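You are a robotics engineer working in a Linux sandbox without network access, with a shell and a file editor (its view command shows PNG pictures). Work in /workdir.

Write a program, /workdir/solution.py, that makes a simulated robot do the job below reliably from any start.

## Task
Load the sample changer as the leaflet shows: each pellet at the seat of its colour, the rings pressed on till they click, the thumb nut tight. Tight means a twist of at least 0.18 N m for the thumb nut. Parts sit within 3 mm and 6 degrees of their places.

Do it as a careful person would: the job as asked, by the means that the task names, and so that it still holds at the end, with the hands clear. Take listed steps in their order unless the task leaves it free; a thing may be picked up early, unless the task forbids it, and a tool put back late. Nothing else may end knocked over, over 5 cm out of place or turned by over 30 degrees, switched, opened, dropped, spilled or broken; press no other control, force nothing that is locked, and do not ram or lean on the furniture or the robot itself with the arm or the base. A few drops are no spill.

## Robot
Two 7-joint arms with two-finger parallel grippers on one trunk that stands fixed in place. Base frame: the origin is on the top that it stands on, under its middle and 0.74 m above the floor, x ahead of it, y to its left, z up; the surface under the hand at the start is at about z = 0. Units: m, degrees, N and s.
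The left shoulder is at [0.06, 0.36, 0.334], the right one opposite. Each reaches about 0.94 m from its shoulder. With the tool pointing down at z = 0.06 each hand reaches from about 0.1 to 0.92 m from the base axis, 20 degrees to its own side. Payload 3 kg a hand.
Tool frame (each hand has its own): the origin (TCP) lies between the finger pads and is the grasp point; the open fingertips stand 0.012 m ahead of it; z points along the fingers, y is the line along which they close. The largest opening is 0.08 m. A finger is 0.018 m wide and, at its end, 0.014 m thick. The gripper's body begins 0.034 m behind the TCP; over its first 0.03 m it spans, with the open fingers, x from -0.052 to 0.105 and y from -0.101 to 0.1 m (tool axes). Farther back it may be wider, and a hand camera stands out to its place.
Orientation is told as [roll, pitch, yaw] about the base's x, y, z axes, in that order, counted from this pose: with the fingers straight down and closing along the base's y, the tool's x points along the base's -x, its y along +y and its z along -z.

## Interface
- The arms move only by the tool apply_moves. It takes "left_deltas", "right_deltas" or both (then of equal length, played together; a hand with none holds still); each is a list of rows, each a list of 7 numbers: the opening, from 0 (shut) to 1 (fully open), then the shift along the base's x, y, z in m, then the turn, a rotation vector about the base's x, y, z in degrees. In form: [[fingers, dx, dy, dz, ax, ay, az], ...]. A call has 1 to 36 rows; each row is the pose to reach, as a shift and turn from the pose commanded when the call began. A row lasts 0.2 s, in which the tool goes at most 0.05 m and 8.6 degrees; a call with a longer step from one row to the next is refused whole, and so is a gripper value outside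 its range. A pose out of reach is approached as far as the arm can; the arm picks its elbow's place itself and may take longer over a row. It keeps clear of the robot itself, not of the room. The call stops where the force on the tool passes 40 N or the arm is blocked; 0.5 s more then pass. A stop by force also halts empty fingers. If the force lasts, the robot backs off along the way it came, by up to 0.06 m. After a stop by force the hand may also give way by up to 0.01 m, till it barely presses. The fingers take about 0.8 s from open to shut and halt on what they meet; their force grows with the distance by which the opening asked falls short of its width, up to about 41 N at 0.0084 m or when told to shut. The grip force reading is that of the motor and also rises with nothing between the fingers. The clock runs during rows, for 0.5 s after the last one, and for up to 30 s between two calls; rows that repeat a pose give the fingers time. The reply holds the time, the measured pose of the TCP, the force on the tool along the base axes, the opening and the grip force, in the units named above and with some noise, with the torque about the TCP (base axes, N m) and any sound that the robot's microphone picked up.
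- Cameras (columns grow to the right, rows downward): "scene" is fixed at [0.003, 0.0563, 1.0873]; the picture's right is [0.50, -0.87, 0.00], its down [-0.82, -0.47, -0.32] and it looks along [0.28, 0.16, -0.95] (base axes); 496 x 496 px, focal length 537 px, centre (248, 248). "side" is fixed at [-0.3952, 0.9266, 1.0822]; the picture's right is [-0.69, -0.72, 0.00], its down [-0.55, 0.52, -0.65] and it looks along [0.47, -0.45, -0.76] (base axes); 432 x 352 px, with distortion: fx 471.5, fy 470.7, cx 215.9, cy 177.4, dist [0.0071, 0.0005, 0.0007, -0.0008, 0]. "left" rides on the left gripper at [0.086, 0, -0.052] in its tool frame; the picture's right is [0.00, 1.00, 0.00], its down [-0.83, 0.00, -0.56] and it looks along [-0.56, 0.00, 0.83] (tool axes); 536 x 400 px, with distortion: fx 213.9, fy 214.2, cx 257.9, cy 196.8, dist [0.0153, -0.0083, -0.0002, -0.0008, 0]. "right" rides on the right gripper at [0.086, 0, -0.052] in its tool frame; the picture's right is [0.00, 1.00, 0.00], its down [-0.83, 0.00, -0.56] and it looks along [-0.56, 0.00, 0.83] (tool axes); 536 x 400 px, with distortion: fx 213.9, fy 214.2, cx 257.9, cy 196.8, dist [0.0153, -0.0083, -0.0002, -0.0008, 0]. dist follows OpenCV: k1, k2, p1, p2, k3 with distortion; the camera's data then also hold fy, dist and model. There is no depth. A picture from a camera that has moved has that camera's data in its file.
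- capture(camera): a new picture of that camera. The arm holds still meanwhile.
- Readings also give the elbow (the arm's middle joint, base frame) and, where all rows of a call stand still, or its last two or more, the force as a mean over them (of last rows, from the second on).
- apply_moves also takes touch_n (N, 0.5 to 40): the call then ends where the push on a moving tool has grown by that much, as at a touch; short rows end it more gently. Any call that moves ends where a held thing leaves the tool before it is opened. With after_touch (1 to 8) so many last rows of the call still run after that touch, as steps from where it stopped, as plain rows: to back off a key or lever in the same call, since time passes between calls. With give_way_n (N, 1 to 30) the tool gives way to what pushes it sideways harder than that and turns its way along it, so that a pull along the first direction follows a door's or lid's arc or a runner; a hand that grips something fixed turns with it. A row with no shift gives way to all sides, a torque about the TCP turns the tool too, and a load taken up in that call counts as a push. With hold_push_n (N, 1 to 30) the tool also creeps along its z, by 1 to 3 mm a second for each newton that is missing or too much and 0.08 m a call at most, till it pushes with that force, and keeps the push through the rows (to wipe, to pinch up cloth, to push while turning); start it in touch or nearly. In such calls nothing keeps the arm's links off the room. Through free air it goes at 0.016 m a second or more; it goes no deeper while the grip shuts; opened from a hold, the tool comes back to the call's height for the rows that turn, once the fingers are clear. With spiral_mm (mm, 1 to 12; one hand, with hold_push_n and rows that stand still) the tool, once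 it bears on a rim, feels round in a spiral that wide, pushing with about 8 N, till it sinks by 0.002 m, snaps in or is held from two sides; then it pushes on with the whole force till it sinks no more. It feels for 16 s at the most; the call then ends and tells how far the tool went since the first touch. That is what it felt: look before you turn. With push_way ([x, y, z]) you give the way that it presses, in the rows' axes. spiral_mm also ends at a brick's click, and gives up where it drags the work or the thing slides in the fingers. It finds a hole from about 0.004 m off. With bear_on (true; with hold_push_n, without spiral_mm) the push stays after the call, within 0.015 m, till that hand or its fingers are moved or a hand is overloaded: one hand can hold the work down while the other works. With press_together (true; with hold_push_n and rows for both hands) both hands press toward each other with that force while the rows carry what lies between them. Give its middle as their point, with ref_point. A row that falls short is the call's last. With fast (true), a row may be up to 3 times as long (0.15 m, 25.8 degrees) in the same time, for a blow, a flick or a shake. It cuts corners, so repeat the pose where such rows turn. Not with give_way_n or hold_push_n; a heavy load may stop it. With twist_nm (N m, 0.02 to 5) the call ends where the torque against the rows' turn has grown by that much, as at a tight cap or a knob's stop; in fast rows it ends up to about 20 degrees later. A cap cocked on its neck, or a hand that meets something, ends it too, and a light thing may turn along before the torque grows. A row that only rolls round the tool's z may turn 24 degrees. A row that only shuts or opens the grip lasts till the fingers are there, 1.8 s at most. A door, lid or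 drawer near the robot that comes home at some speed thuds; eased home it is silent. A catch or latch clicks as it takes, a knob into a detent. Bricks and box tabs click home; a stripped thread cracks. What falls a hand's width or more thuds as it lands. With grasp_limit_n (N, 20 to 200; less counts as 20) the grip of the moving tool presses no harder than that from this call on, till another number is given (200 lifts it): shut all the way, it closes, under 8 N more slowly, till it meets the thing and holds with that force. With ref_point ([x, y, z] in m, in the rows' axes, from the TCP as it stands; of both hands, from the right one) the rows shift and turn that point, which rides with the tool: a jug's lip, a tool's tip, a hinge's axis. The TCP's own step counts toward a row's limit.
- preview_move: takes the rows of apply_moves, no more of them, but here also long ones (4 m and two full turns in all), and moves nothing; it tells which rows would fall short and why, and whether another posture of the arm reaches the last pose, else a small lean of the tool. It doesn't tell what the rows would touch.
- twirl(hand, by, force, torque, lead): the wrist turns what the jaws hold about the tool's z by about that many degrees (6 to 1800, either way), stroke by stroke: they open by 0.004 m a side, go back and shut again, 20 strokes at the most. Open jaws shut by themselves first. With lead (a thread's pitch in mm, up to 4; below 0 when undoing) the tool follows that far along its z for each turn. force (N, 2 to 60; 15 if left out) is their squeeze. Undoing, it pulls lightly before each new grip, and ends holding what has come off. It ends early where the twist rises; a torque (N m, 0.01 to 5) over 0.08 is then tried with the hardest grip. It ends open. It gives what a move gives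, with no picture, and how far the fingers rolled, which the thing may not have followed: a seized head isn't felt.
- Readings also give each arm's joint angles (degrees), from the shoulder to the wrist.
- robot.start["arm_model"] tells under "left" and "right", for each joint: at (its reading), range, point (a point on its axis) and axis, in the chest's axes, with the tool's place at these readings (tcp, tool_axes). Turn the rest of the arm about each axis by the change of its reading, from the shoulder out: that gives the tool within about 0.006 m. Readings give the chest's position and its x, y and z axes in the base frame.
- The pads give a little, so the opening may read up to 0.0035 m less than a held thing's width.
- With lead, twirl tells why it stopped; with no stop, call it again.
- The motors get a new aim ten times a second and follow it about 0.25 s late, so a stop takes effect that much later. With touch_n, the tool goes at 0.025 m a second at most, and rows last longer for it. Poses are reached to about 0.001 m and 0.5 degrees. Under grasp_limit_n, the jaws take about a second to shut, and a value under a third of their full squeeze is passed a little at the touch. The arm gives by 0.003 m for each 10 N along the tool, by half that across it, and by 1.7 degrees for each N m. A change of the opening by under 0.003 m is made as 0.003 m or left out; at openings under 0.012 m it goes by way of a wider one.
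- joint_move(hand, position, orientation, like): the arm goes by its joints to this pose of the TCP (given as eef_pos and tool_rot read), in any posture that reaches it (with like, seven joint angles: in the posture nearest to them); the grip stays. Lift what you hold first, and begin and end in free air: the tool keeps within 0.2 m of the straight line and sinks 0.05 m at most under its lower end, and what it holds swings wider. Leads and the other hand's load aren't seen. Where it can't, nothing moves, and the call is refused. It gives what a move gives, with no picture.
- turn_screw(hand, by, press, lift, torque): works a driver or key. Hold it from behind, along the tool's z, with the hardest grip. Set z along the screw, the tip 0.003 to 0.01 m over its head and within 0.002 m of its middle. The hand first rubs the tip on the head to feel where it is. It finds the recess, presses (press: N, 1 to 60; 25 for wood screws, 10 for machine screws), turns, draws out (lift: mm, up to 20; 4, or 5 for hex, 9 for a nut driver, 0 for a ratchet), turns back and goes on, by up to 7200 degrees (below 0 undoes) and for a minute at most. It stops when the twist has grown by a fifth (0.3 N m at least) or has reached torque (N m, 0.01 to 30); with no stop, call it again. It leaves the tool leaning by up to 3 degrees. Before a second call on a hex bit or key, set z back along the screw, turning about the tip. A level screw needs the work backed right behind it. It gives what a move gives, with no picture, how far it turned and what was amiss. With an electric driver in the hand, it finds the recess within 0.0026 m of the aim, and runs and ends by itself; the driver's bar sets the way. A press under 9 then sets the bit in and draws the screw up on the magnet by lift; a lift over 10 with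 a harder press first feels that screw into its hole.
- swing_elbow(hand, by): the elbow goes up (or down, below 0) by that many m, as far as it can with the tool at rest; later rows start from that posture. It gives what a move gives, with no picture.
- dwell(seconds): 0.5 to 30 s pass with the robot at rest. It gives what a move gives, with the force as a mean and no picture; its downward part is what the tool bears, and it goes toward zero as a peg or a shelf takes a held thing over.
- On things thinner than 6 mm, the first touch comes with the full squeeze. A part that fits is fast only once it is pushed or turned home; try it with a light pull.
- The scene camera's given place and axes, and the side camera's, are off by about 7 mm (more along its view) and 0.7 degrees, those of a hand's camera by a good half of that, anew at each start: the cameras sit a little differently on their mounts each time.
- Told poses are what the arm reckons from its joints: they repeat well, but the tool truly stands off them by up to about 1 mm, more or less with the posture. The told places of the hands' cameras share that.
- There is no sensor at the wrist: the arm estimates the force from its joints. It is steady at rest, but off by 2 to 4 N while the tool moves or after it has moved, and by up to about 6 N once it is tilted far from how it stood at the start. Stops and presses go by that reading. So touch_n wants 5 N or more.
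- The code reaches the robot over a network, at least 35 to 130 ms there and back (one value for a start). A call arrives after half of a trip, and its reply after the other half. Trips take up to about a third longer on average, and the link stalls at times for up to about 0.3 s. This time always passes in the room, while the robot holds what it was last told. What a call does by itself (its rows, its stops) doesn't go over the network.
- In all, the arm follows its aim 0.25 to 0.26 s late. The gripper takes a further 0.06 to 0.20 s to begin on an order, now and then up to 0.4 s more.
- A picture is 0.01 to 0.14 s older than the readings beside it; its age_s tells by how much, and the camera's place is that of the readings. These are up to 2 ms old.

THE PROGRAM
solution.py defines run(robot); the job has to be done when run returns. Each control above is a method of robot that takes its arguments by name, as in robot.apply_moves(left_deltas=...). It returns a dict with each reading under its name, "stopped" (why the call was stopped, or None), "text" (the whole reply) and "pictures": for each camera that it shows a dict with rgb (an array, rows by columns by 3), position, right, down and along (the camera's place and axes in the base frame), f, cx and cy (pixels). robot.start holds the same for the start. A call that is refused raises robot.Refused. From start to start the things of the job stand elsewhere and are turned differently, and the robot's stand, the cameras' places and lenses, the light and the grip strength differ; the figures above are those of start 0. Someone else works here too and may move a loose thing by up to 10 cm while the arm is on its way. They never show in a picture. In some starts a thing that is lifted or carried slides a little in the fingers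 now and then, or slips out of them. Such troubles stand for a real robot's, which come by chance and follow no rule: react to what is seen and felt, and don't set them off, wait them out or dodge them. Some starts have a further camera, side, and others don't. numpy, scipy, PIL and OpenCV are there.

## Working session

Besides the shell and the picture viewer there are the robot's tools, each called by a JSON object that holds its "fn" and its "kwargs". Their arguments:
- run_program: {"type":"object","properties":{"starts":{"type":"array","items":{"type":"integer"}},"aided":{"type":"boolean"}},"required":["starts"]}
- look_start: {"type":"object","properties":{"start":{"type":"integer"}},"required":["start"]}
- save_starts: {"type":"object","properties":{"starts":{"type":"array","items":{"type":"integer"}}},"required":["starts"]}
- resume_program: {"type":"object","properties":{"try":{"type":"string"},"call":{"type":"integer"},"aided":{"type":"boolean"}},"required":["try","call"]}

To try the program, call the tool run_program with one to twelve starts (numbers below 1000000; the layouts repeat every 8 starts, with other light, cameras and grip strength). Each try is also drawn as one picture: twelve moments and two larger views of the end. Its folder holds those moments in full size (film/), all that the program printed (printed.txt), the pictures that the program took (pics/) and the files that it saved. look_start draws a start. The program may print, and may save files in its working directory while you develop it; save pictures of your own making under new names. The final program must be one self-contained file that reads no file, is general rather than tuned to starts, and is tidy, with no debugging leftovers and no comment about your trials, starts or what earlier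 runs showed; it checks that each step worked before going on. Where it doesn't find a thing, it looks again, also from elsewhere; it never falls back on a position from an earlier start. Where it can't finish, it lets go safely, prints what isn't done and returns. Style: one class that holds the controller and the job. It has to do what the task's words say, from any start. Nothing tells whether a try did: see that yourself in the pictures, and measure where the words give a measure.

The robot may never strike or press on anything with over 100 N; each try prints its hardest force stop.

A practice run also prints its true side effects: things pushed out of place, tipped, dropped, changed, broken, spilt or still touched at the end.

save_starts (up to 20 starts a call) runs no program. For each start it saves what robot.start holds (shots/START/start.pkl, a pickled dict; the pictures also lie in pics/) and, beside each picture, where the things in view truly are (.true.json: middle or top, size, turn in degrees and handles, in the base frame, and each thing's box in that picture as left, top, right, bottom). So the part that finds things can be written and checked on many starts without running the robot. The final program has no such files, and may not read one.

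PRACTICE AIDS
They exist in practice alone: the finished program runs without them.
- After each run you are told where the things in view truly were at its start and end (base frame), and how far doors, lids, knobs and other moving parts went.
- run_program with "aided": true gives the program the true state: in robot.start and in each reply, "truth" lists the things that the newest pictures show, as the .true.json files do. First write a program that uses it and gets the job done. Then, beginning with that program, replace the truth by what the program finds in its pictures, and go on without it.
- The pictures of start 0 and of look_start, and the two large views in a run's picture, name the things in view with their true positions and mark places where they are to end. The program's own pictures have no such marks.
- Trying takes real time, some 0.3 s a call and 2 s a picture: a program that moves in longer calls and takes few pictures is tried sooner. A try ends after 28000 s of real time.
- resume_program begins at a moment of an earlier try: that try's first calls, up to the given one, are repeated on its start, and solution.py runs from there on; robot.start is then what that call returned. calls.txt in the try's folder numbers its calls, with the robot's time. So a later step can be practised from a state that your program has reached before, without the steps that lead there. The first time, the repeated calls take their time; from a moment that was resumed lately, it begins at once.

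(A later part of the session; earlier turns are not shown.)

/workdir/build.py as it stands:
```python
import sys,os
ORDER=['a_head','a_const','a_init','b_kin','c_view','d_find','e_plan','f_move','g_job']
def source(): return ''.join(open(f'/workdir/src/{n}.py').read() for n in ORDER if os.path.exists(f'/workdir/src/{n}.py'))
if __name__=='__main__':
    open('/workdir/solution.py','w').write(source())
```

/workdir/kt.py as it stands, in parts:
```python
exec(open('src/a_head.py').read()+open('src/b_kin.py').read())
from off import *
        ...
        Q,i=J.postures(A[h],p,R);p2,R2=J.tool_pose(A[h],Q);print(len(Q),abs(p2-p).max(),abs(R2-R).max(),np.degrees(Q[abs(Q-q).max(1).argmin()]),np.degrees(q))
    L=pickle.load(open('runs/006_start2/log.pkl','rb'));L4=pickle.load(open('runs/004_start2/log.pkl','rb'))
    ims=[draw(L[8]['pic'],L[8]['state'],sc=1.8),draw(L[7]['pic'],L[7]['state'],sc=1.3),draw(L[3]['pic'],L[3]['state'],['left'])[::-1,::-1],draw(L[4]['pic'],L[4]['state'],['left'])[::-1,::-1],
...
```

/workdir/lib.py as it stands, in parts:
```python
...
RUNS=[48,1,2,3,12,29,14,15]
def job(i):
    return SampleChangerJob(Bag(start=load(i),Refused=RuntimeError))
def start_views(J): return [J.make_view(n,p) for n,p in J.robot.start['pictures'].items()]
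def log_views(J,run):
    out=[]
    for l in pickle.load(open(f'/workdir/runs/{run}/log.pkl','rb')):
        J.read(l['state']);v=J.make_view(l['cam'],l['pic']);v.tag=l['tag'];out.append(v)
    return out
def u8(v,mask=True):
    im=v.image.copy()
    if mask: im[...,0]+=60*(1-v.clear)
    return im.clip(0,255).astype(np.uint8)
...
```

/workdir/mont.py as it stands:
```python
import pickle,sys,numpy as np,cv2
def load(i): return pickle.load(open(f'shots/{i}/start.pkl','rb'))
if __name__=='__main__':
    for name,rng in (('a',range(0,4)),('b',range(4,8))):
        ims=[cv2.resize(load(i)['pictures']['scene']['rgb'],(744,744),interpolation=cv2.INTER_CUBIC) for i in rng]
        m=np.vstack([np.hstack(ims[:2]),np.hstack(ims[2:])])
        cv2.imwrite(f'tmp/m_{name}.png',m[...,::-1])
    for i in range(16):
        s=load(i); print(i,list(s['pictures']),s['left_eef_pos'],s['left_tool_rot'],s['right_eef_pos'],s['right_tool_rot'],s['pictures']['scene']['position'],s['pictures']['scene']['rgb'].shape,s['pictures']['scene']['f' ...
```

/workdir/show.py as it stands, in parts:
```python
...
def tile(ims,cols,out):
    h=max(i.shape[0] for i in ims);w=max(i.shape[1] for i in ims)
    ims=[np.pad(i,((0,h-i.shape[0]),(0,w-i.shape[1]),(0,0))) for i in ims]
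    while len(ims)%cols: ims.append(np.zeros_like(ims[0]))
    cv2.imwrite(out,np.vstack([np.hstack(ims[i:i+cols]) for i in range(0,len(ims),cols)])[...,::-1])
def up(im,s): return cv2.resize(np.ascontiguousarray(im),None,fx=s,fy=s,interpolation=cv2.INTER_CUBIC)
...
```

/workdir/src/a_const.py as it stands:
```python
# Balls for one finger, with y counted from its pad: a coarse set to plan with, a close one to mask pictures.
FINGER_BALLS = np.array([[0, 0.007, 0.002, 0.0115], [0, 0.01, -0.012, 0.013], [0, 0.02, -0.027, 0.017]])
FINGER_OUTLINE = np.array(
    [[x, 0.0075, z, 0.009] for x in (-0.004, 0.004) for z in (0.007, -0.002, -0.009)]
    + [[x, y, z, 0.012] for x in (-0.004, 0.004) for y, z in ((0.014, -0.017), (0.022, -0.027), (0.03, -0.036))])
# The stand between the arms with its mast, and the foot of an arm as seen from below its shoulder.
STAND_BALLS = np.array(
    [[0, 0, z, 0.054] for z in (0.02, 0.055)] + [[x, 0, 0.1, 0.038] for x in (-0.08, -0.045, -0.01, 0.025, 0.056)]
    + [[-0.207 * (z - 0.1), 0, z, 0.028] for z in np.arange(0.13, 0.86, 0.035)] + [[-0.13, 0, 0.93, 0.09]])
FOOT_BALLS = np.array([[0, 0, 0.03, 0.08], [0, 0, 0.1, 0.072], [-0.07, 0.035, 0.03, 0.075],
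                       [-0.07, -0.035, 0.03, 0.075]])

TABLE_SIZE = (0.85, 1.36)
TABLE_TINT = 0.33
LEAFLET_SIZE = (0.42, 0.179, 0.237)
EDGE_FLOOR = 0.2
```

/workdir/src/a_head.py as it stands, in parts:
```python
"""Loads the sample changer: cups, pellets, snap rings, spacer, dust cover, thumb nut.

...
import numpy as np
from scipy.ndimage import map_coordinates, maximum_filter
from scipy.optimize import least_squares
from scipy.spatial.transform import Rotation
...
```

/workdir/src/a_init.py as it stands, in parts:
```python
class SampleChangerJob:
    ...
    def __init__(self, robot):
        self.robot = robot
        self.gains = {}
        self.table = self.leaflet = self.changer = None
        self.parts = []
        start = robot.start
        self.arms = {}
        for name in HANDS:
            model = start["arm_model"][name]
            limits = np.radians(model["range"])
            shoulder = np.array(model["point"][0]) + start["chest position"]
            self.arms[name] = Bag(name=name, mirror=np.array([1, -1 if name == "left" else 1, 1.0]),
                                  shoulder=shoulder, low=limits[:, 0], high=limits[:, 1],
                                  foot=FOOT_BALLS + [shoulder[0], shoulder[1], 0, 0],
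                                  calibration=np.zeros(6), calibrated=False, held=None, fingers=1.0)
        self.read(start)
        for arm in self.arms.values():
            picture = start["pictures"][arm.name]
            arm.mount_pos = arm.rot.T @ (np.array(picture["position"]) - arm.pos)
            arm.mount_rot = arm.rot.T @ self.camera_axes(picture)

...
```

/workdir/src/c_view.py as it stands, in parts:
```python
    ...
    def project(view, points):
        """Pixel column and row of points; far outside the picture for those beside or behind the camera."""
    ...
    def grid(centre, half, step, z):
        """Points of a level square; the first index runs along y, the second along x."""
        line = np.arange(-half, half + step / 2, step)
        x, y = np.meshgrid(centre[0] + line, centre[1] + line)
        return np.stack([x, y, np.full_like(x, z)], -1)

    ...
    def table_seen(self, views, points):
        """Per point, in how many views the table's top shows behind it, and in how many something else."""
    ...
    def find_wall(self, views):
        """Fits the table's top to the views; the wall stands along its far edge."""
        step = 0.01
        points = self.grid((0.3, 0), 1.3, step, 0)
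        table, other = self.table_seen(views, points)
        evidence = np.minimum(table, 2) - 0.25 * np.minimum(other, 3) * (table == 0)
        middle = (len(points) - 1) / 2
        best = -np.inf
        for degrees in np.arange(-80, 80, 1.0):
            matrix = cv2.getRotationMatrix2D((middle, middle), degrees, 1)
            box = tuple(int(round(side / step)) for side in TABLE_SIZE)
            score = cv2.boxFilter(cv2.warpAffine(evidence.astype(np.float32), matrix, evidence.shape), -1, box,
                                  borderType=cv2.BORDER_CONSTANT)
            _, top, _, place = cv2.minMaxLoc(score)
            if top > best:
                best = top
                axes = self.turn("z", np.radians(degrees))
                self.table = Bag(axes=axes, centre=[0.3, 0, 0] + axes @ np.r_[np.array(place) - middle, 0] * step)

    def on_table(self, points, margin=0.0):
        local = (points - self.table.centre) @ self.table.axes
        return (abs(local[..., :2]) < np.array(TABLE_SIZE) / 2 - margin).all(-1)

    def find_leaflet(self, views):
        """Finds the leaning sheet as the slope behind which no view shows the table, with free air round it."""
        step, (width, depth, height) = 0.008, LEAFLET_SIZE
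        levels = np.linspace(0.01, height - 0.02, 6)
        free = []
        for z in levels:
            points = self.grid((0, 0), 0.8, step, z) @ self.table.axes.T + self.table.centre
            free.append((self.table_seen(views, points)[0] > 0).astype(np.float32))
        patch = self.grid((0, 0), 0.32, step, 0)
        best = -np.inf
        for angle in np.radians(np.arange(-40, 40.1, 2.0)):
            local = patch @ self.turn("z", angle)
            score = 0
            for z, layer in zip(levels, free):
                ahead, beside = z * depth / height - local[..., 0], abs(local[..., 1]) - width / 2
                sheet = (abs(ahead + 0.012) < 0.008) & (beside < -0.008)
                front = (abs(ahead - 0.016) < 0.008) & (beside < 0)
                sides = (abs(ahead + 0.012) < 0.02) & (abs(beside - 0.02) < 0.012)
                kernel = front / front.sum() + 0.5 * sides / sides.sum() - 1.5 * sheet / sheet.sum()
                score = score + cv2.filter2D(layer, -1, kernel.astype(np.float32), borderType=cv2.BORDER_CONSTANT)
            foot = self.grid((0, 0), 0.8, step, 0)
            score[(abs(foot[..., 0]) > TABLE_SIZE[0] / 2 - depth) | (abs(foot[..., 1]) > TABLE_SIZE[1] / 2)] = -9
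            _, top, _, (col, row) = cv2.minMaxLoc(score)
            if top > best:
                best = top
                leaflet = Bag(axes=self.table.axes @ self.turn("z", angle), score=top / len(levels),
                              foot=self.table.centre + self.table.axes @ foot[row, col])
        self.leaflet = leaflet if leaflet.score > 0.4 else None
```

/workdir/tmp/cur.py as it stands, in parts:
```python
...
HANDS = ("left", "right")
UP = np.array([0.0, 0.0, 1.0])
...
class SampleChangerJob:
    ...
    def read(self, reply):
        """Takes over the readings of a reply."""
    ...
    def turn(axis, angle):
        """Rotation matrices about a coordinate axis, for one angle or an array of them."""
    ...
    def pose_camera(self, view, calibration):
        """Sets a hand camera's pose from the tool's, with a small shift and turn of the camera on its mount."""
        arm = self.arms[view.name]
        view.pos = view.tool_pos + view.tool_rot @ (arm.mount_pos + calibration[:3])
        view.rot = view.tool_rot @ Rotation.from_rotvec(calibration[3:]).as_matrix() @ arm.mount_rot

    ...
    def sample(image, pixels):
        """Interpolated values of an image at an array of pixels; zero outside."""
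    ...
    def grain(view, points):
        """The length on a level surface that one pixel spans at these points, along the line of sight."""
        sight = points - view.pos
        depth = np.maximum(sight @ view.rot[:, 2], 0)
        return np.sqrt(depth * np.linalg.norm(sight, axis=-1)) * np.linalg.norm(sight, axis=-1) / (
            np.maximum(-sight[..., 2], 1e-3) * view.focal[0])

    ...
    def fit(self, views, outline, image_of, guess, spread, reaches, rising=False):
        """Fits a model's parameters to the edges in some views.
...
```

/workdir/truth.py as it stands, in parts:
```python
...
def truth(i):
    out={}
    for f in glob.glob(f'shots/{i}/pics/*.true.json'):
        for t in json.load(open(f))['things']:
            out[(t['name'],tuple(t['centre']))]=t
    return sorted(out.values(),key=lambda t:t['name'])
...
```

```bash
cd /workdir; python - <<'E'
s=open('src/a_const.py').read().replace('LEAFLET_SIZE = (0.42, 0.179, 0.237)','LEAFLET_SIZE = (0.42, 0.148, 0.262)');open('src/a_const.py','w').write(s)
s=open('src/c_view.py').read()
i=s.index('    def find_leaflet')
s=s[:i]+'''    def find_leaflet(self, views):
        """Finds the leaning sheet as the slope behind which no view shows the table, then fits its borders."""
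        step, (width, depth, height) = 0.008, LEAFLET_SIZE
        levels = np.linspace(0.01, height - 0.04, 6)
        feet = self.grid((0, 0), 0.72, step, 0) @ self.table.axes.T + self.table.centre
        free = [(self.table_seen(views, feet + z * UP)[0] > 0).astype(np.float32) for z in levels]
        found = []
        for angle in np.radians(np.arange(-40, 40.1, 2.0)):
            local = self.grid((0, 0), 0.32, step, 0) @ self.turn("z", angle)
            score = 0
            for z, layer in zip(levels, free):
                ahead, beside = z * depth / height - local[..., 0], abs(local[..., 1]) - width / 2
                sheet = (abs(ahead) < 0.008) & (beside < -0.008)
                front = (abs(ahead - 0.028) < 0.008) & (beside < 0)
                sides = (abs(ahead) < 0.02) & (abs(beside - 0.02) < 0.012)
                kernel = front / front.sum() + 0.5 * sides / sides.sum() - 1.5 * sheet / sheet.sum()
                score = score + cv2.filter2D(layer, -1, kernel.astype(np.float32), borderType=cv2.BORDER_CONSTANT)
            _, top, _, (col, row) = cv2.minMaxLoc(np.where(self.on_table(feet, 0.1), score, -9))
            found.append((top / len(levels), *feet[row, col, :2], angle + self.table.yaw))
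        score, *pose = max(found)
        if score < 0.3:
            return
        corners = np.array([[0, width / 2, 0.005], [0, -width / 2, 0.005],
                            [depth, -width / 2, height], [depth, width / 2, height]])
        borders = np.repeat(np.roll(corners, -1, 0) - corners, 30, 0)
        points = np.repeat(corners, 30, 0) + borders * np.tile(np.linspace(0.03, 0.97, 30), 4)[:, None]
        plain = [Bag(**vars(view) | {"smooth": cv2.medianBlur(view.image.clip(0, 255).astype(np.uint8), 7)
                                     .astype(np.float32)}) for view in views]
        pose, _, _ = self.fit(plain, lambda view, _: (points, borders), self.image_on_table, pose,
                              (0.02, 0.02, 0.08), (12, 9, 7, 5, 4))
        self.leaflet = Bag(foot=np.r_[pose[:2], 0], axes=self.turn("z", pose[2]))

    def image_on_table(self, view, pose, points):
        """Pixels of the points of a thing that stands at x, y, turned by an angle."""
        return self.project(view, points @ self.turn("z", pose[2]).T + [pose[0], pose[1], 0])

    def behind_leaflet(self, view, points):
        """Whether the sheet stands between the camera and the points."""
        if self.leaflet is None:
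            return np.zeros(points.shape[:-1], bool)
        width, depth, height = LEAFLET_SIZE
        eye, local = ((p - self.leaflet.foot) @ self.leaflet.axes for p in (view.pos, points))
        front_eye, front = (p @ [-height, 0, depth] + 0.003 for p in (eye, local))
        cross = eye + (local - eye) * (front_eye / (front_eye - front + 1e-12))[..., None]
        return (front_eye * front < 0) & (abs(cross[..., 1]) < width / 2 + 0.012) & (cross[..., 2] < height + 0.02)
'''
s=s.replace('''self.table = Bag(axes=axes, centre=[0.3, 0, 0] + axes @ np.r_[np.array(place) - middle, 0] * step)''','''self.table = Bag(yaw=np.radians(degrees), axes=axes,
                                 centre=[0.3, 0, 0] + axes @ np.r_[np.array(place) - middle, 0] * step)''')
open('src/c_view.py','w').write(s)
E
cat > t_room.py <<'E'
from lib import *
ims=[]
f=lambda T:(np.degrees(T.yaw).round(),(T.centre@T.axes[:,0]+TABLE_SIZE[0]/2).round(3))
g=lambda L:(np.degrees(np.arctan2(L.axes[1,0],L.axes[0,0])).round(),L.foot[:2].round(3)) if L else(0,)
for i in RUNS:
    J=job(i);V=start_views(J)
    V2=log_views(J,f'009_start{i}');J.find_wall(V+V2);J.find_leaflet(V+V2);print(i,*f(J.table),*g(J.leaflet),end=' | ')
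    H=[v for v in V+V2 if v.name!='side'];J.leaflet=None;J.find_leaflet(H);print(*g(J.leaflet),end=' | ')
    H=[v for v in V+V2 if v.name in HANDS];J.leaflet=None;J.find_leaflet(H);print(*g(J.leaflet))
W={}
for i in range(56):
    J=job(i);V=[v for v in start_views(J) if v.name!='side'];J.find_wall(V);d=f(J.table)
    W.setdefault(i%8,[]).append('%d %.2f (%.2f)'%(*d,min(d[1]-a.pos@J.table.axes[:,0] for a in J.arms.values())))
for k in W: print(k,*W[k],sep=' | ')
E
python t_room.py
```

```text
48 0.0 0.775 2.0 [0.48 0.36] | 3.0 [0.482 0.361] | 0.0 [0.48  0.363]
1 45.0 0.567 42.0 [ 0.514 -0.059] | 41.0 [ 0.515 -0.061] | 41.0 [ 0.512 -0.058]
2 -45.0 0.567 -34.0 [0.493 0.077] | -34.0 [0.493 0.078] | -34.0 [0.493 0.078]
3 -45.0 0.567 -39.0 [0.487 0.135] | -39.0 [0.49  0.137] | -39.0 [0.488 0.134]
12 -44.0 0.581 -55.0 [0.489 0.158] | -55.0 [0.494 0.16 ] | -55.0 [0.493 0.16 ]
29 45.0 0.567 39.0 [ 0.494 -0.074] | 39.0 [ 0.496 -0.074] | 38.0 [ 0.491 -0.073]
14 -45.0 0.567 -49.0 [0.558 0.122] | -50.0 [0.56  0.124] | -50.0 [0.559 0.122]
15 -45.0 0.567 -39.0 [0.565 0.221] | -39.0 [0.565 0.221] | -39.0 [0.565 0.221]
0 | 0 0.78 (0.22) | 0 0.78 (0.22) | 0 0.77 (0.21) | 0 0.78 (0.30) | 0 0.78 (0.23) | 0 0.78 (0.29) | 0 0.78 (0.22)
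1 | 45 0.57 (0.14) | 45 0.57 (0.25) | 47 0.54 (0.29) | 45 0.57 (0.24) | 46 0.55 (0.22) | 45 0.57 (0.25) | 45 0.58 (0.25)
2 | -45 0.57 (0.25) | -44 0.58 (0.22) | -43 0.57 (0.17) | -45 0.57 (0.25) | -45 0.57 (0.21) | -45 0.57 (0.21) | -45 0.56 (0.24)
3 | -46 0.55 (0.23) | -44 0.58 (0.22) | -45 0.58 (0.12) | -44 0.59 (0.16) | -45 0.58 (0.24) | -45 0.58 (0.21) | -45 0.58 (0.26)
4 | -45 0.58 (0.28) | -45 0.58 (0.25) | -45 0.56 (0.29) | -44 0.58 (0.13) | -44 0.59 (0.26) | -45 0.57 (0.21) | -45 0.57 (0.30)
5 | 45 0.58 (0.20) | 46 0.55 (0.15) | 46 0.54 (0.23) | 45 0.58 (0.29) | 45 0.58 (0.26) | 45 0.58 (0.30) | 45 0.58 (0.22)
6 | -45 0.56 (0.24) | -45 0.57 (0.21) | -45 0.57 (0.25) | -45 0.58 (0.25) | -45 0.57 (0.29) | -46 0.54 (0.17) | -46 0.53 (0.15)
7 | -45 0.57 (0.20) | -45 0.58 (0.25) | -44 0.59 (0.24) | -45 0.57 (0.19) | -44 0.58 (0.17) | -45 0.57 (0.14) | -45 0.57 (0.26)
```

```bash
cd /workdir; cat >> src/a_const.py <<'E'

PLATE_RADIUS, PLATE_TOP, SEAT_TOP, STUD_TOP = 0.09, 0.0303, 0.035, 0.091
SEAT_CIRCLE, SEAT_INNER, SEAT_OUTER = 0.061, 0.0203, 0.0255
HUES = {"red": 3, "yellow": 48, "green": 135, "blue": 215, "purple": 283}
E
cat >> src/d_find.py <<'E'

    @staticmethod
    def circle(radius, z, count=48):
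        """Points of a level circle about the origin, and their anticlockwise directions."""
        angles = np.linspace(0, 2 * np.pi, count, endpoint=False)
        out = np.c_[np.cos(angles), np.sin(angles), np.zeros(count)]
        return out * radius + z * UP, np.cross(UP, out)

    @staticmethod
    def screened(eye, points, columns):
        """Whether upright cylinders (x, y, radius, top) stand between an eye and the points."""
        columns = np.reshape(columns, (-1, 4))
        sight = eye - points
        rise = (columns[:, 3] - points[:, 2:]) / np.maximum(sight[:, 2:], 1e-6)
        offsets = columns[:, :2] - points[:, None, :2]
        nearest = np.einsum("nck,nk->nc", offsets, sight[:, :2]) / ((sight[:, :2] ** 2).sum(1)[:, None] + 1e-9)
        gaps = offsets - np.minimum(nearest.clip(0), rise)[..., None] * sight[:, None, :2]
        return ((rise > 0) & (np.linalg.norm(gaps, axis=2) < columns[:, 2])).any(1)

    @staticmethod
    def hue_and_chroma(rgb):
        rgb = np.asarray(rgb, np.float32)
        hsv = cv2.cvtColor(rgb.reshape(-1, 1, 3), cv2.COLOR_RGB2HSV).reshape(rgb.shape)
        return hsv[..., 0], hsv[..., 1] * hsv[..., 2] / (hsv[..., 2] + 10)

    @staticmethod
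    def hue_gaps(hue):
        return abs((np.asarray(hue)[..., None] - list(HUES.values()) + 180) % 360 - 180)

    # ---------------------------------------------------------------- the changer

    def seat_centres(self, pose=(0, 0, 0)):
        angles = pose[2] + np.arange(5) * 2 * np.pi / 5
        return np.c_[pose[0] + SEAT_CIRCLE * np.cos(angles), pose[1] + SEAT_CIRCLE * np.sin(angles), np.zeros(5)]

    def changer_columns(self, pose=(0, 0, 0)):
        """The stud and what the changer holds so far, as upright cylinders (x, y, radius, top)."""
        columns = [[pose[0], pose[1], 0.004, STUD_TOP]]
        for site, centre in zip(self.sites, [*self.seat_centres(pose), pose]):
            columns += [[centre[0], centre[1], SHAPES[kind].radius, SHAPES[kind].rest + SHAPES[kind].height]
                        for kind in site]
        return np.array(columns)

    def changer_outline(self, view, pose):
        """The borders of the coloured seats that show, each running with the colour on its left."""
        eye = (view.pos - [pose[0], pose[1], 0]) @ self.turn("z", pose[2])
        points, directions = [], []
        for site, centre in zip(self.sites, self.seat_centres()):
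            for radius, outward in [(SEAT_OUTER, 1)] + ([] if site else [(SEAT_INNER, -1)]):
                rim, along = self.circle(radius, 0)
                wall_shows = outward * ((eye - centre - rim) * rim).sum(1) > 0
                points.append(centre + rim + np.outer(np.where(wall_shows, PLATE_TOP, SEAT_TOP), UP))
                directions.append(outward * along)
        points, directions = np.vstack(points), np.vstack(directions)
        shows = ~self.screened(eye, points, self.changer_columns() + [0, 0, 0.0015, 0])
        return points[shows], directions[shows]

    def image_of_changer(self, view, pose, points):
        return self.image_on_table(view, pose, points + pose[3] * UP)

    def fit_changer(self, view, pose, rough=False):
        """The changer's x, y, angle and apparent lift in one view, and the share of its outline that fits."""
        spread, reaches = ((0.005, 0.005, 0.05, 0.005), (5, 3, 2, 1.5)) if rough else (
            (0.002, 0.002, 0.02, 0.001), (3, 2, 1.5))
        pose, support, errors = self.fit([view], self.changer_outline, self.image_of_changer, pose, spread, reaches,
                                         rising=True)
        return pose, support * (errors[:2].max() < 0.4 * spread[0])

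    def spot_changer(self, view, near=(0.3, 0), half=0.6):
        """Searches a view for five coloured rings round a middle; gives pose, support and colours, or None."""
        step = 0.002
        points = self.grid(near, half, step, SEAT_TOP - 0.002)
        pixels = self.project(view, points)
        usable = (self.sample(view.clear, pixels) > 0.99) & (self.grain(view, points) < 0.0045)
        usable &= self.on_table(points) & ~self.behind_leaflet(view, points)
        chroma = self.hue_and_chroma(self.sample(view.smooth, pixels))[1]
        radii = np.linalg.norm(self.grid((0, 0), 0.032, step, 0), axis=2)
        band, around = (abs(radii - 0.023) < 0.0025), (abs(radii - 0.03) < 0.002)
        rings = cv2.filter2D(chroma, -1, (band / band.sum() - around / around.sum()).astype(np.float32))
        rings = maximum_filter(rings.clip(0, 0.25) * usable, 2)
        found = []
        for angle in np.radians(np.arange(0, 72, 3.0)):
            shifts = np.round(self.seat_centres((0, 0, angle))[:, :2] / step).astype(int)
            score = sum(np.roll(rings, (-dy, -dx), (0, 1)) for dx, dy in shifts)
            _, top, _, (col, row) = cv2.minMaxLoc(score)
            found.append((top, *points[row, col, :2], angle, 0.0))
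        score, *pose = max(found)
        if score < 0.35:
            return None
        pose, support = self.fit_changer(view, pose, rough=True)
        rims = self.seat_centres()[:, None] + self.circle(0.023, SEAT_TOP)[0]
        pixels = self.image_of_changer(view, pose, rims)
        hue, chroma = self.hue_and_chroma(self.sample(view.smooth, pixels))
        weights = (chroma - 0.2).clip(0) * (self.sample(view.clear, pixels) > 0.99)
        votes = ((self.hue_gaps(hue) < 22) * weights[..., None]).mean(1)
        _, order = linear_sum_assignment(votes, maximize=True)
        if support < 0.4 or (votes[np.arange(5), order] > 0.03).sum() < 4:
            return None
        return Bag(pose=pose, support=support, colours=[list(HUES)[i] for i in order])

    def calibrate(self, arm, views, pose):
        """Fits the hand camera's place on its mount together with the changer's pose; gives pose and support."""
        def image_of(view, parameters, points):
            self.pose_camera(view, parameters[4:])
            return self.image_of_changer(view, parameters, points)

        both = np.r_[pose[:3], 0, arm.calibration]
        spread = np.r_[0.01, 0.01, 0.1, 1e-4, [0.005] * 3, [0.01] * 3]
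        anchors = []
        for view in views:
            seen = self.spot_changer(view, pose, 0.12)
            if seen is not None:
                seen.pose[2] = pose[2] + (seen.pose[2] - pose[2] + np.pi / 5) % (2 * np.pi / 5) - np.pi / 5
                anchors.append((view, self.image_of_changer(view, seen.pose, self.seat_centres() + SEAT_TOP * UP)))
        if len(anchors) < 3:
            return pose, 0.0
        first = least_squares(lambda change: np.concatenate(
            [(image_of(view, both + change * spread, self.seat_centres() + SEAT_TOP * UP) - pixels).ravel()
             for view, pixels in anchors] + [change]), np.zeros(10), loss="soft_l1").x
        both, support, _ = self.fit([view for view, _ in anchors], self.changer_outline, image_of,
                                    both + first * spread, spread, (2.5, 2, 1.5), rising=True)
        if support > 0.5:
            arm.calibration = both[4:]
        for view in views:
            self.pose_camera(view, arm.calibration)
        return both[:4], support
E
python - <<'E'
s=open('src/a_head.py').read().replace('from scipy.ndimage import map_coordinates, maximum_filter','from scipy.ndimage import maximum_filter').replace('import least_squares','import least_squares, linear_sum_assignment');open('src/a_head.py','w').write(s)
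s=open('src/a_init.py').read().replace('        self.parts = []\n','        self.parts = []\n        self.sites = [[] for _ in range(6)]\n');open('src/a_init.py','w').write(s)
E
cat > t_ch.py <<'E'
from lib import *
for i in RUNS:
    J=job(i);V=start_views(J)+log_views(J,f'009_start{i}');J.find_wall(V);J.find_leaflet(V)
    T=[t for t in truth(i) if t['name']=='sample changer'][0];t=time.time()
    S=[J.spot_changer(v) for v in V];dt=(time.time()-t)/len(V)
    print(i,round(dt,2),*[f"{v.name[:2]} {s.support:.2f} {np.linalg.norm(s.pose[:2]-T['centre'][:2])*1000:.0f} {(np.degrees(s.pose[2])+72*s.colours.index('purple')-T['yaw'])%360:.0f}{''.join(c[0] for c in np.roll(s.colours,-s.colours.index('purple')))}" for v,s in zip(V,S) if s],sep=' | ')
J=job(2);V=start_views(J);J.find_wall(V);V=log_views(J,'004_start2')
print([(k,v.name[0],v.tag) for k,v in enumerate(V)])
s=J.spot_changer(V[9]);a=J.arms[V[9].name]
for sub in (range(11),range(0,4),range(4,8),range(7,11)):
    a.calibration=np.zeros(6);W=[V[k] for k in sub if V[k].name==a.name]
    for v in W: J.pose_camera(v,a.calibration)
    t=time.time();p,su=J.calibrate(a,W,s.pose);print(p,round(su,2),a.calibration*1000,round(time.time()-t,2))
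E
python t_ch.py
```

```text
48 | 0.08 | le 0.96 2 198pbrgy | le 0.99 4 198pbrgy
1 | 0.08 | sc 1.00 7 198pbrgy | ri 0.91 8 198pbrgy | le 0.94 6 198pbrgy | le 0.96 4 198pbrgy | ri 0.96 9 197pbrgy | ri 0.96 6 197pbrgy | sc 1.00 7 198pbrgy
2 | 0.08 | le 0.96 2 198pbrgy | le 0.96 2 198pbrgy | ri 0.99 4 198pbrgy | ri 0.99 2 197pbrgy | sc 1.00 11 197pbrgy
3 | 0.08 | sc 1.00 9 199pbrgy | le 0.82 4 198pbrgy | le 0.96 3 199pbrgy | le 0.94 3 199pbrgy | ri 0.99 5 199pbrgy | sc 1.00 9 199pbrgy
12 | 0.08 | sc 1.00 16 197pbrgy | le 0.96 5 198pbrgy | le 0.99 6 198pbrgy | ri 1.00 2 198pbrgy | ri 0.98 7 198pbrgy | ri 0.99 8 198pbrgy | sc 1.00 16 197pbrgy
29 | 0.08 | ri 0.94 2 198pbrgy | le 1.00 5 197pbrgy | le 0.98 3 197pbrgy | le 1.00 4 197pbrgy | ri 0.98 4 198pbrgy | ri 0.98 5 198pbrgy
14 | 0.08 | sc 0.99 18 199pbrgy | le 0.95 3 198pbrgy | le 0.99 2 199pbrgy | ri 0.95 8 198pbrgy | sc 0.99 18 199pbrgy
15 | 0.08 | sc 1.00 18 198pbrgy | le 0.94 2 198pbrgy | ri 1.00 1 198pbrgy | ri 0.99 0 198pbrgy | ri 1.00 0 198pbrgy | sc 1.00 18 198pbrgy
[(0, 'r', 'changer'), (1, 'r', 'changer'), (2, 'r', 'changer'), (3, 'r', 'changer'), (4, 'r', 'changer'), (5, 'r', 'changer'), (6, 'r', 'changer'), (7, 'r', 'changer'), (8, 'r', 'changer'), (9, 'r', 'changer'), (10, 'r', 'ring'), (11, 'r', 'ring'), (12, 'r', 'ring'), (13, 'r', 'ring'), (14, 'r', 'spacer'), (15, 'r', 'spacer'), (16, 'r', 'spacer'), (17, 'r', 'spacer'), (18, 'r', 'cover'), (19, 'r', 'cover'), (20, 'r', 'cover'), (21, 'r', 'cover'), (22, 'r', 'pole'), (23, 'r', 'pole'), (24, 'r', 'pole'), (25, 's', ''), (26, 'l', 'cup'), (27, 'l', 'cup'), (28, 'l', 'cup'), (29, 'l', 'cup'), (30, 'l', 'cup'), (31, 'l', 'fingers'), (32, 'l', 'fingers'), (33, 'l', 'fingers'), (34, 'l', 'fingers'), (35, 'r', 'hand'), (36, 'r', 'hand'), (37, 'r', 'hand'), (38,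 'r', 'hand')]
[0.3452 0.2235 0.9324 0.0001] 0.97 [1.2885 2.184  0.9076 4.8151 3.5455 3.0942] 0.38
[0.3451 0.2234 0.9391 0.    ] 0.99 [ 1.8372  1.1017  1.2158  4.5985  1.4314 -4.349 ] 0.14
[0.3452 0.2234 0.9284 0.    ] 0.99 [1.2838 2.601  1.0394 4.1442 3.5057 6.7828] 0.14
[0.345  0.2236 0.9344 0.    ] 0.95 [1.2759 2.236  1.2012 5.3755 2.1323 1.8122] 0.12
```

```bash
cd /workdir; cat >> src/a_const.py <<'E'
# Each part as it stands: size, height of the grasp point, height of its foot when in place, and its edges.
# A rim is radius, height and the side that shows (0 all round, 1 the near, -1 the far one).
SHAPES = {
    "cup": Bag(radius=0.02, height=0.02, grasp=0.0185, rest=0.03, wall=0.0135,
               rims=[(0.0175, 0.02, 0), (0.01375, 0.02, 0), (0.02, 0.0135, 1), (0.02, 0, 1)]),
    "pellet": Bag(radius=0.013, height=0.012, grasp=0.018, rest=0.046, wall=0.012,
                  rims=[(0.013, 0.012, -1), (0.013, 0, 1)]),
    "ring": Bag(radius=0.021, height=0.017, grasp=0.016, rest=0.0435, wall=0.0163,
                rims=[(0.021, 0.0163, 0), (0.0105, 0.0163, 0), (0.021, 0, 1)]),
    "spacer": Bag(radius=0.011, height=0.034, grasp=0.032, rest=0.03, wall=0.034,
                  rims=[(0.0108, 0.034, 0), (0.0046, 0.034, 0), (0.0108, 0, 1)]),
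    "cover": Bag(radius=0.0157, height=0.018, grasp=0.018, rest=0.064, wall=0.018,
                 rims=[(0.0157, 0.018, 0), (0.0045, 0.018, 0), (0.0157, 0.003, 1)]),
    "nut": Bag(radius=0.015, height=0.018, grasp=0.016, rest=0.082, wall=0.016,
               rims=[(0.0131, 0.0183, 0), (0.015, 0, 1)])}
COVER_RADIUS, CARD_TOP = 0.088, 0.006
E
cat >> src/d_find.py <<'E'

    # ---------------------------------------------------------------- loose parts

    def part_outline(self, kind, eye):
        """The edges of a part that show from an eye, both counted from the middle of its foot."""
        shape = SHAPES[kind]
        distance = np.hypot(eye[0], eye[1]) + 1e-9
        points, directions = [], []
        for radius, z, side in shape.rims:
            rim, along = self.circle(radius, z, 20 + int(radius * 1500))
            facing = (rim[:, :2] @ eye[:2] - radius ** 2) / radius
            shows = (side * facing > 0) | (side == 0)
            points.append(rim[shows])
            directions.append(along[shows])
        if distance > 1.5 * shape.radius:
            heights = np.arange(0.002, shape.wall - 0.001, 0.003)
            for side in (1, -1):
                angle = np.arctan2(eye[1], eye[0]) + side * np.arccos(shape.radius / distance)
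                points.append(np.outer(heights, UP) + shape.radius * np.array([np.cos(angle), np.sin(angle), 0]))
                directions.append(np.tile(UP, (len(heights), 1)))
        return np.vstack(points), np.vstack(directions)
E
cat > t_dim.py <<'E'
from lib import *
J=job(2);V=start_views(J);J.find_wall(V);V4=log_views(J,'004_start2');V5=log_views(J,'005_start2')
s=J.spot_changer(V4[9]);p,su=J.calibrate(J.arms['right'],V4[:11],s.pose)
W=[v for v in V5+V4 if v.name=='left' and v.tag in('cup left','cup high','pellet left','pellet high','cup above','cup')]
p2,su=J.calibrate(J.arms['left'],W,s.pose);print(p,p2,su,J.arms['left'].calibration*1000)
for v in V4+V5:
    if v.name in HANDS: J.pose_camera(v,J.arms[v.name].calibration)
pickle.dump({h:J.arms[h].calibration for h in HANDS},open('tmp/cal2.pkl','wb'))
T=truth(2)
def dims(kind,views,c):
    sh=SHAPES[kind];n=len(sh.rims);R0=np.array(sh.rims)
    def outline(v,p):
        P=[];D=[];eye=v.pos-[p[0],p[1],c[2]]
        for k,(r,z,side) in enumerate(sh.rims):
            rim,al=J.circle(1,0);f=rim[:,:2]@eye[:2]-r;ok=(side*f>0)|(side==0)
            P.append(np.c_[rim[ok,:2],np.full(ok.sum(),k)]);D.append(al[ok])
        return np.vstack(P),np.vstack(D)
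    def img(v,p,P):
        k=P[:,2].round().astype(int);return J.project(v,np.c_[p[:2]+P[:,:2]*p[2+k,None],c[2]+p[2+n+k]])
    p,su,e=J.fit(views,outline,img,np.r_[c[:2],R0[:,0],R0[:,1]],[.002]*2+[.001]*n+[.001]*n,(4,3,2,1.5))
    print(kind,len(views),(p[:2]-c[:2])*1000,'r',(p[2:2+n]*1000).round(2),'z',(p[2+n:]*1000).round(2),round(su,2),(e[2:]*1000).round(2))
    for v in views[:3]:
        sc=5;P,_=outline(v,p);uv=img(v,p,P);c0=(uv.mean(0)-50).astype(int).clip(0);im=up(u8(v,0)[c0[1]:c0[1]+100,c0[0]:c0[0]+100],3.5)
        for x in uv: cv2.circle(im,tuple(int(a) for a in((x-c0+.5)*3.5-.5)*16),10,(255,0,0),-1,cv2.LINE_AA,4)
        ims.append(im[::-1,::-1])
def near(name,v):
    c=min([t['centre'] for t in T if name in t['name']],key=lambda c:np.linalg.norm(np.array(c[:2])-v.tool_pos[:2]));return np.array([c[0],c[1],0.])
ims=[]
def sees(vs,c,lim=.0011): return sorted([v for v in vs if v.name in HANDS and J.grain(v,c)<lim and J.sample(v.clear,J.project(v,c[None]+0.01*UP))[0]>.99],key=lambda v:J.grain(v,c))
dims('cup',sees(V4[26:31]+V5[:2],near('cup',V5[1])),near('cup',V5[1]))
dims('cup',sees(V4[26:31]+V5[:2]+V5[9:11],near('cup',V5[10])),near('cup',V5[10]))
c=near('pellet',V5[28])+CARD_TOP*UP;dims('pellet',sees(V5[18:20]+V5[27:29],c),c)
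c=np.r_[V5[37].tool_pos[:2],0];dims('ring',sees(V4+V5[36:38],c),c)
c=near('spacer',V5[47]);dims('spacer',sees(V4+V5[46:48],c),c)
c=near('cover',V5[56]);dims('cover',sees(V4+V5[55:57],c),c)
c=np.array([0.0505,-0.104,0]);dims('nut',sees(V4+V5[55:57]+V5[64:67],c,.002),c)
tile(ims,6,'tmp/a.png')
E
python t_dim.py
```

```text
[0.3452 0.2235 0.9324 0.0001] [0.3451 0.2232 0.9363 0.    ] 0.7754266488078173 [-1.817  -1.4056  4.7249  0.3379  3.3292 -1.6294]
cup 2 [-0.9018 -0.5457] r [17.47 13.43 19.85 19.67] z [19.76 19.51 14.05  0.41] 0.5 [0.15 0.11 0.31 0.38 0.31 0.32 0.43 0.79]
cup 2 [-0.1325 -0.0799] r [17.52 13.42 19.77 19.98] z [19.71 19.86 14.23 -0.33] 0.5 [0.13 0.11 0.39 0.6  0.28 0.3  0.53 0.71]
pellet 2 [ 0.3545 -0.7218] r [12.56 12.56] z [11.5   0.37] 0.95 [0.19 0.29 0.39 0.5 ]
ring 9 [-0.0653 -0.5375] r [20.91 10.41 21.04] z [16.85 16.88  0.71] 0.87 [0.05 0.05 0.13 0.12 0.12 0.27]
spacer 12 [-0.2911 -0.1973] r [10.92  4.23 11.01] z [34.2  33.49  0.87] 0.74 [0.03 0.03 0.08 0.08 0.08 0.3 ]
cover 6 [0.2691 0.5274] r [15.76  4.49 15.86] z [18.   18.    3.99] 0.95 [0.05 0.05 0.14 0.12 0.12 0.24]
nut 6 [0.7029 0.8797] r [12.91 14.67] z [19.15  0.48] 0.91 [0.11 0.24 0.24 0.34]
```

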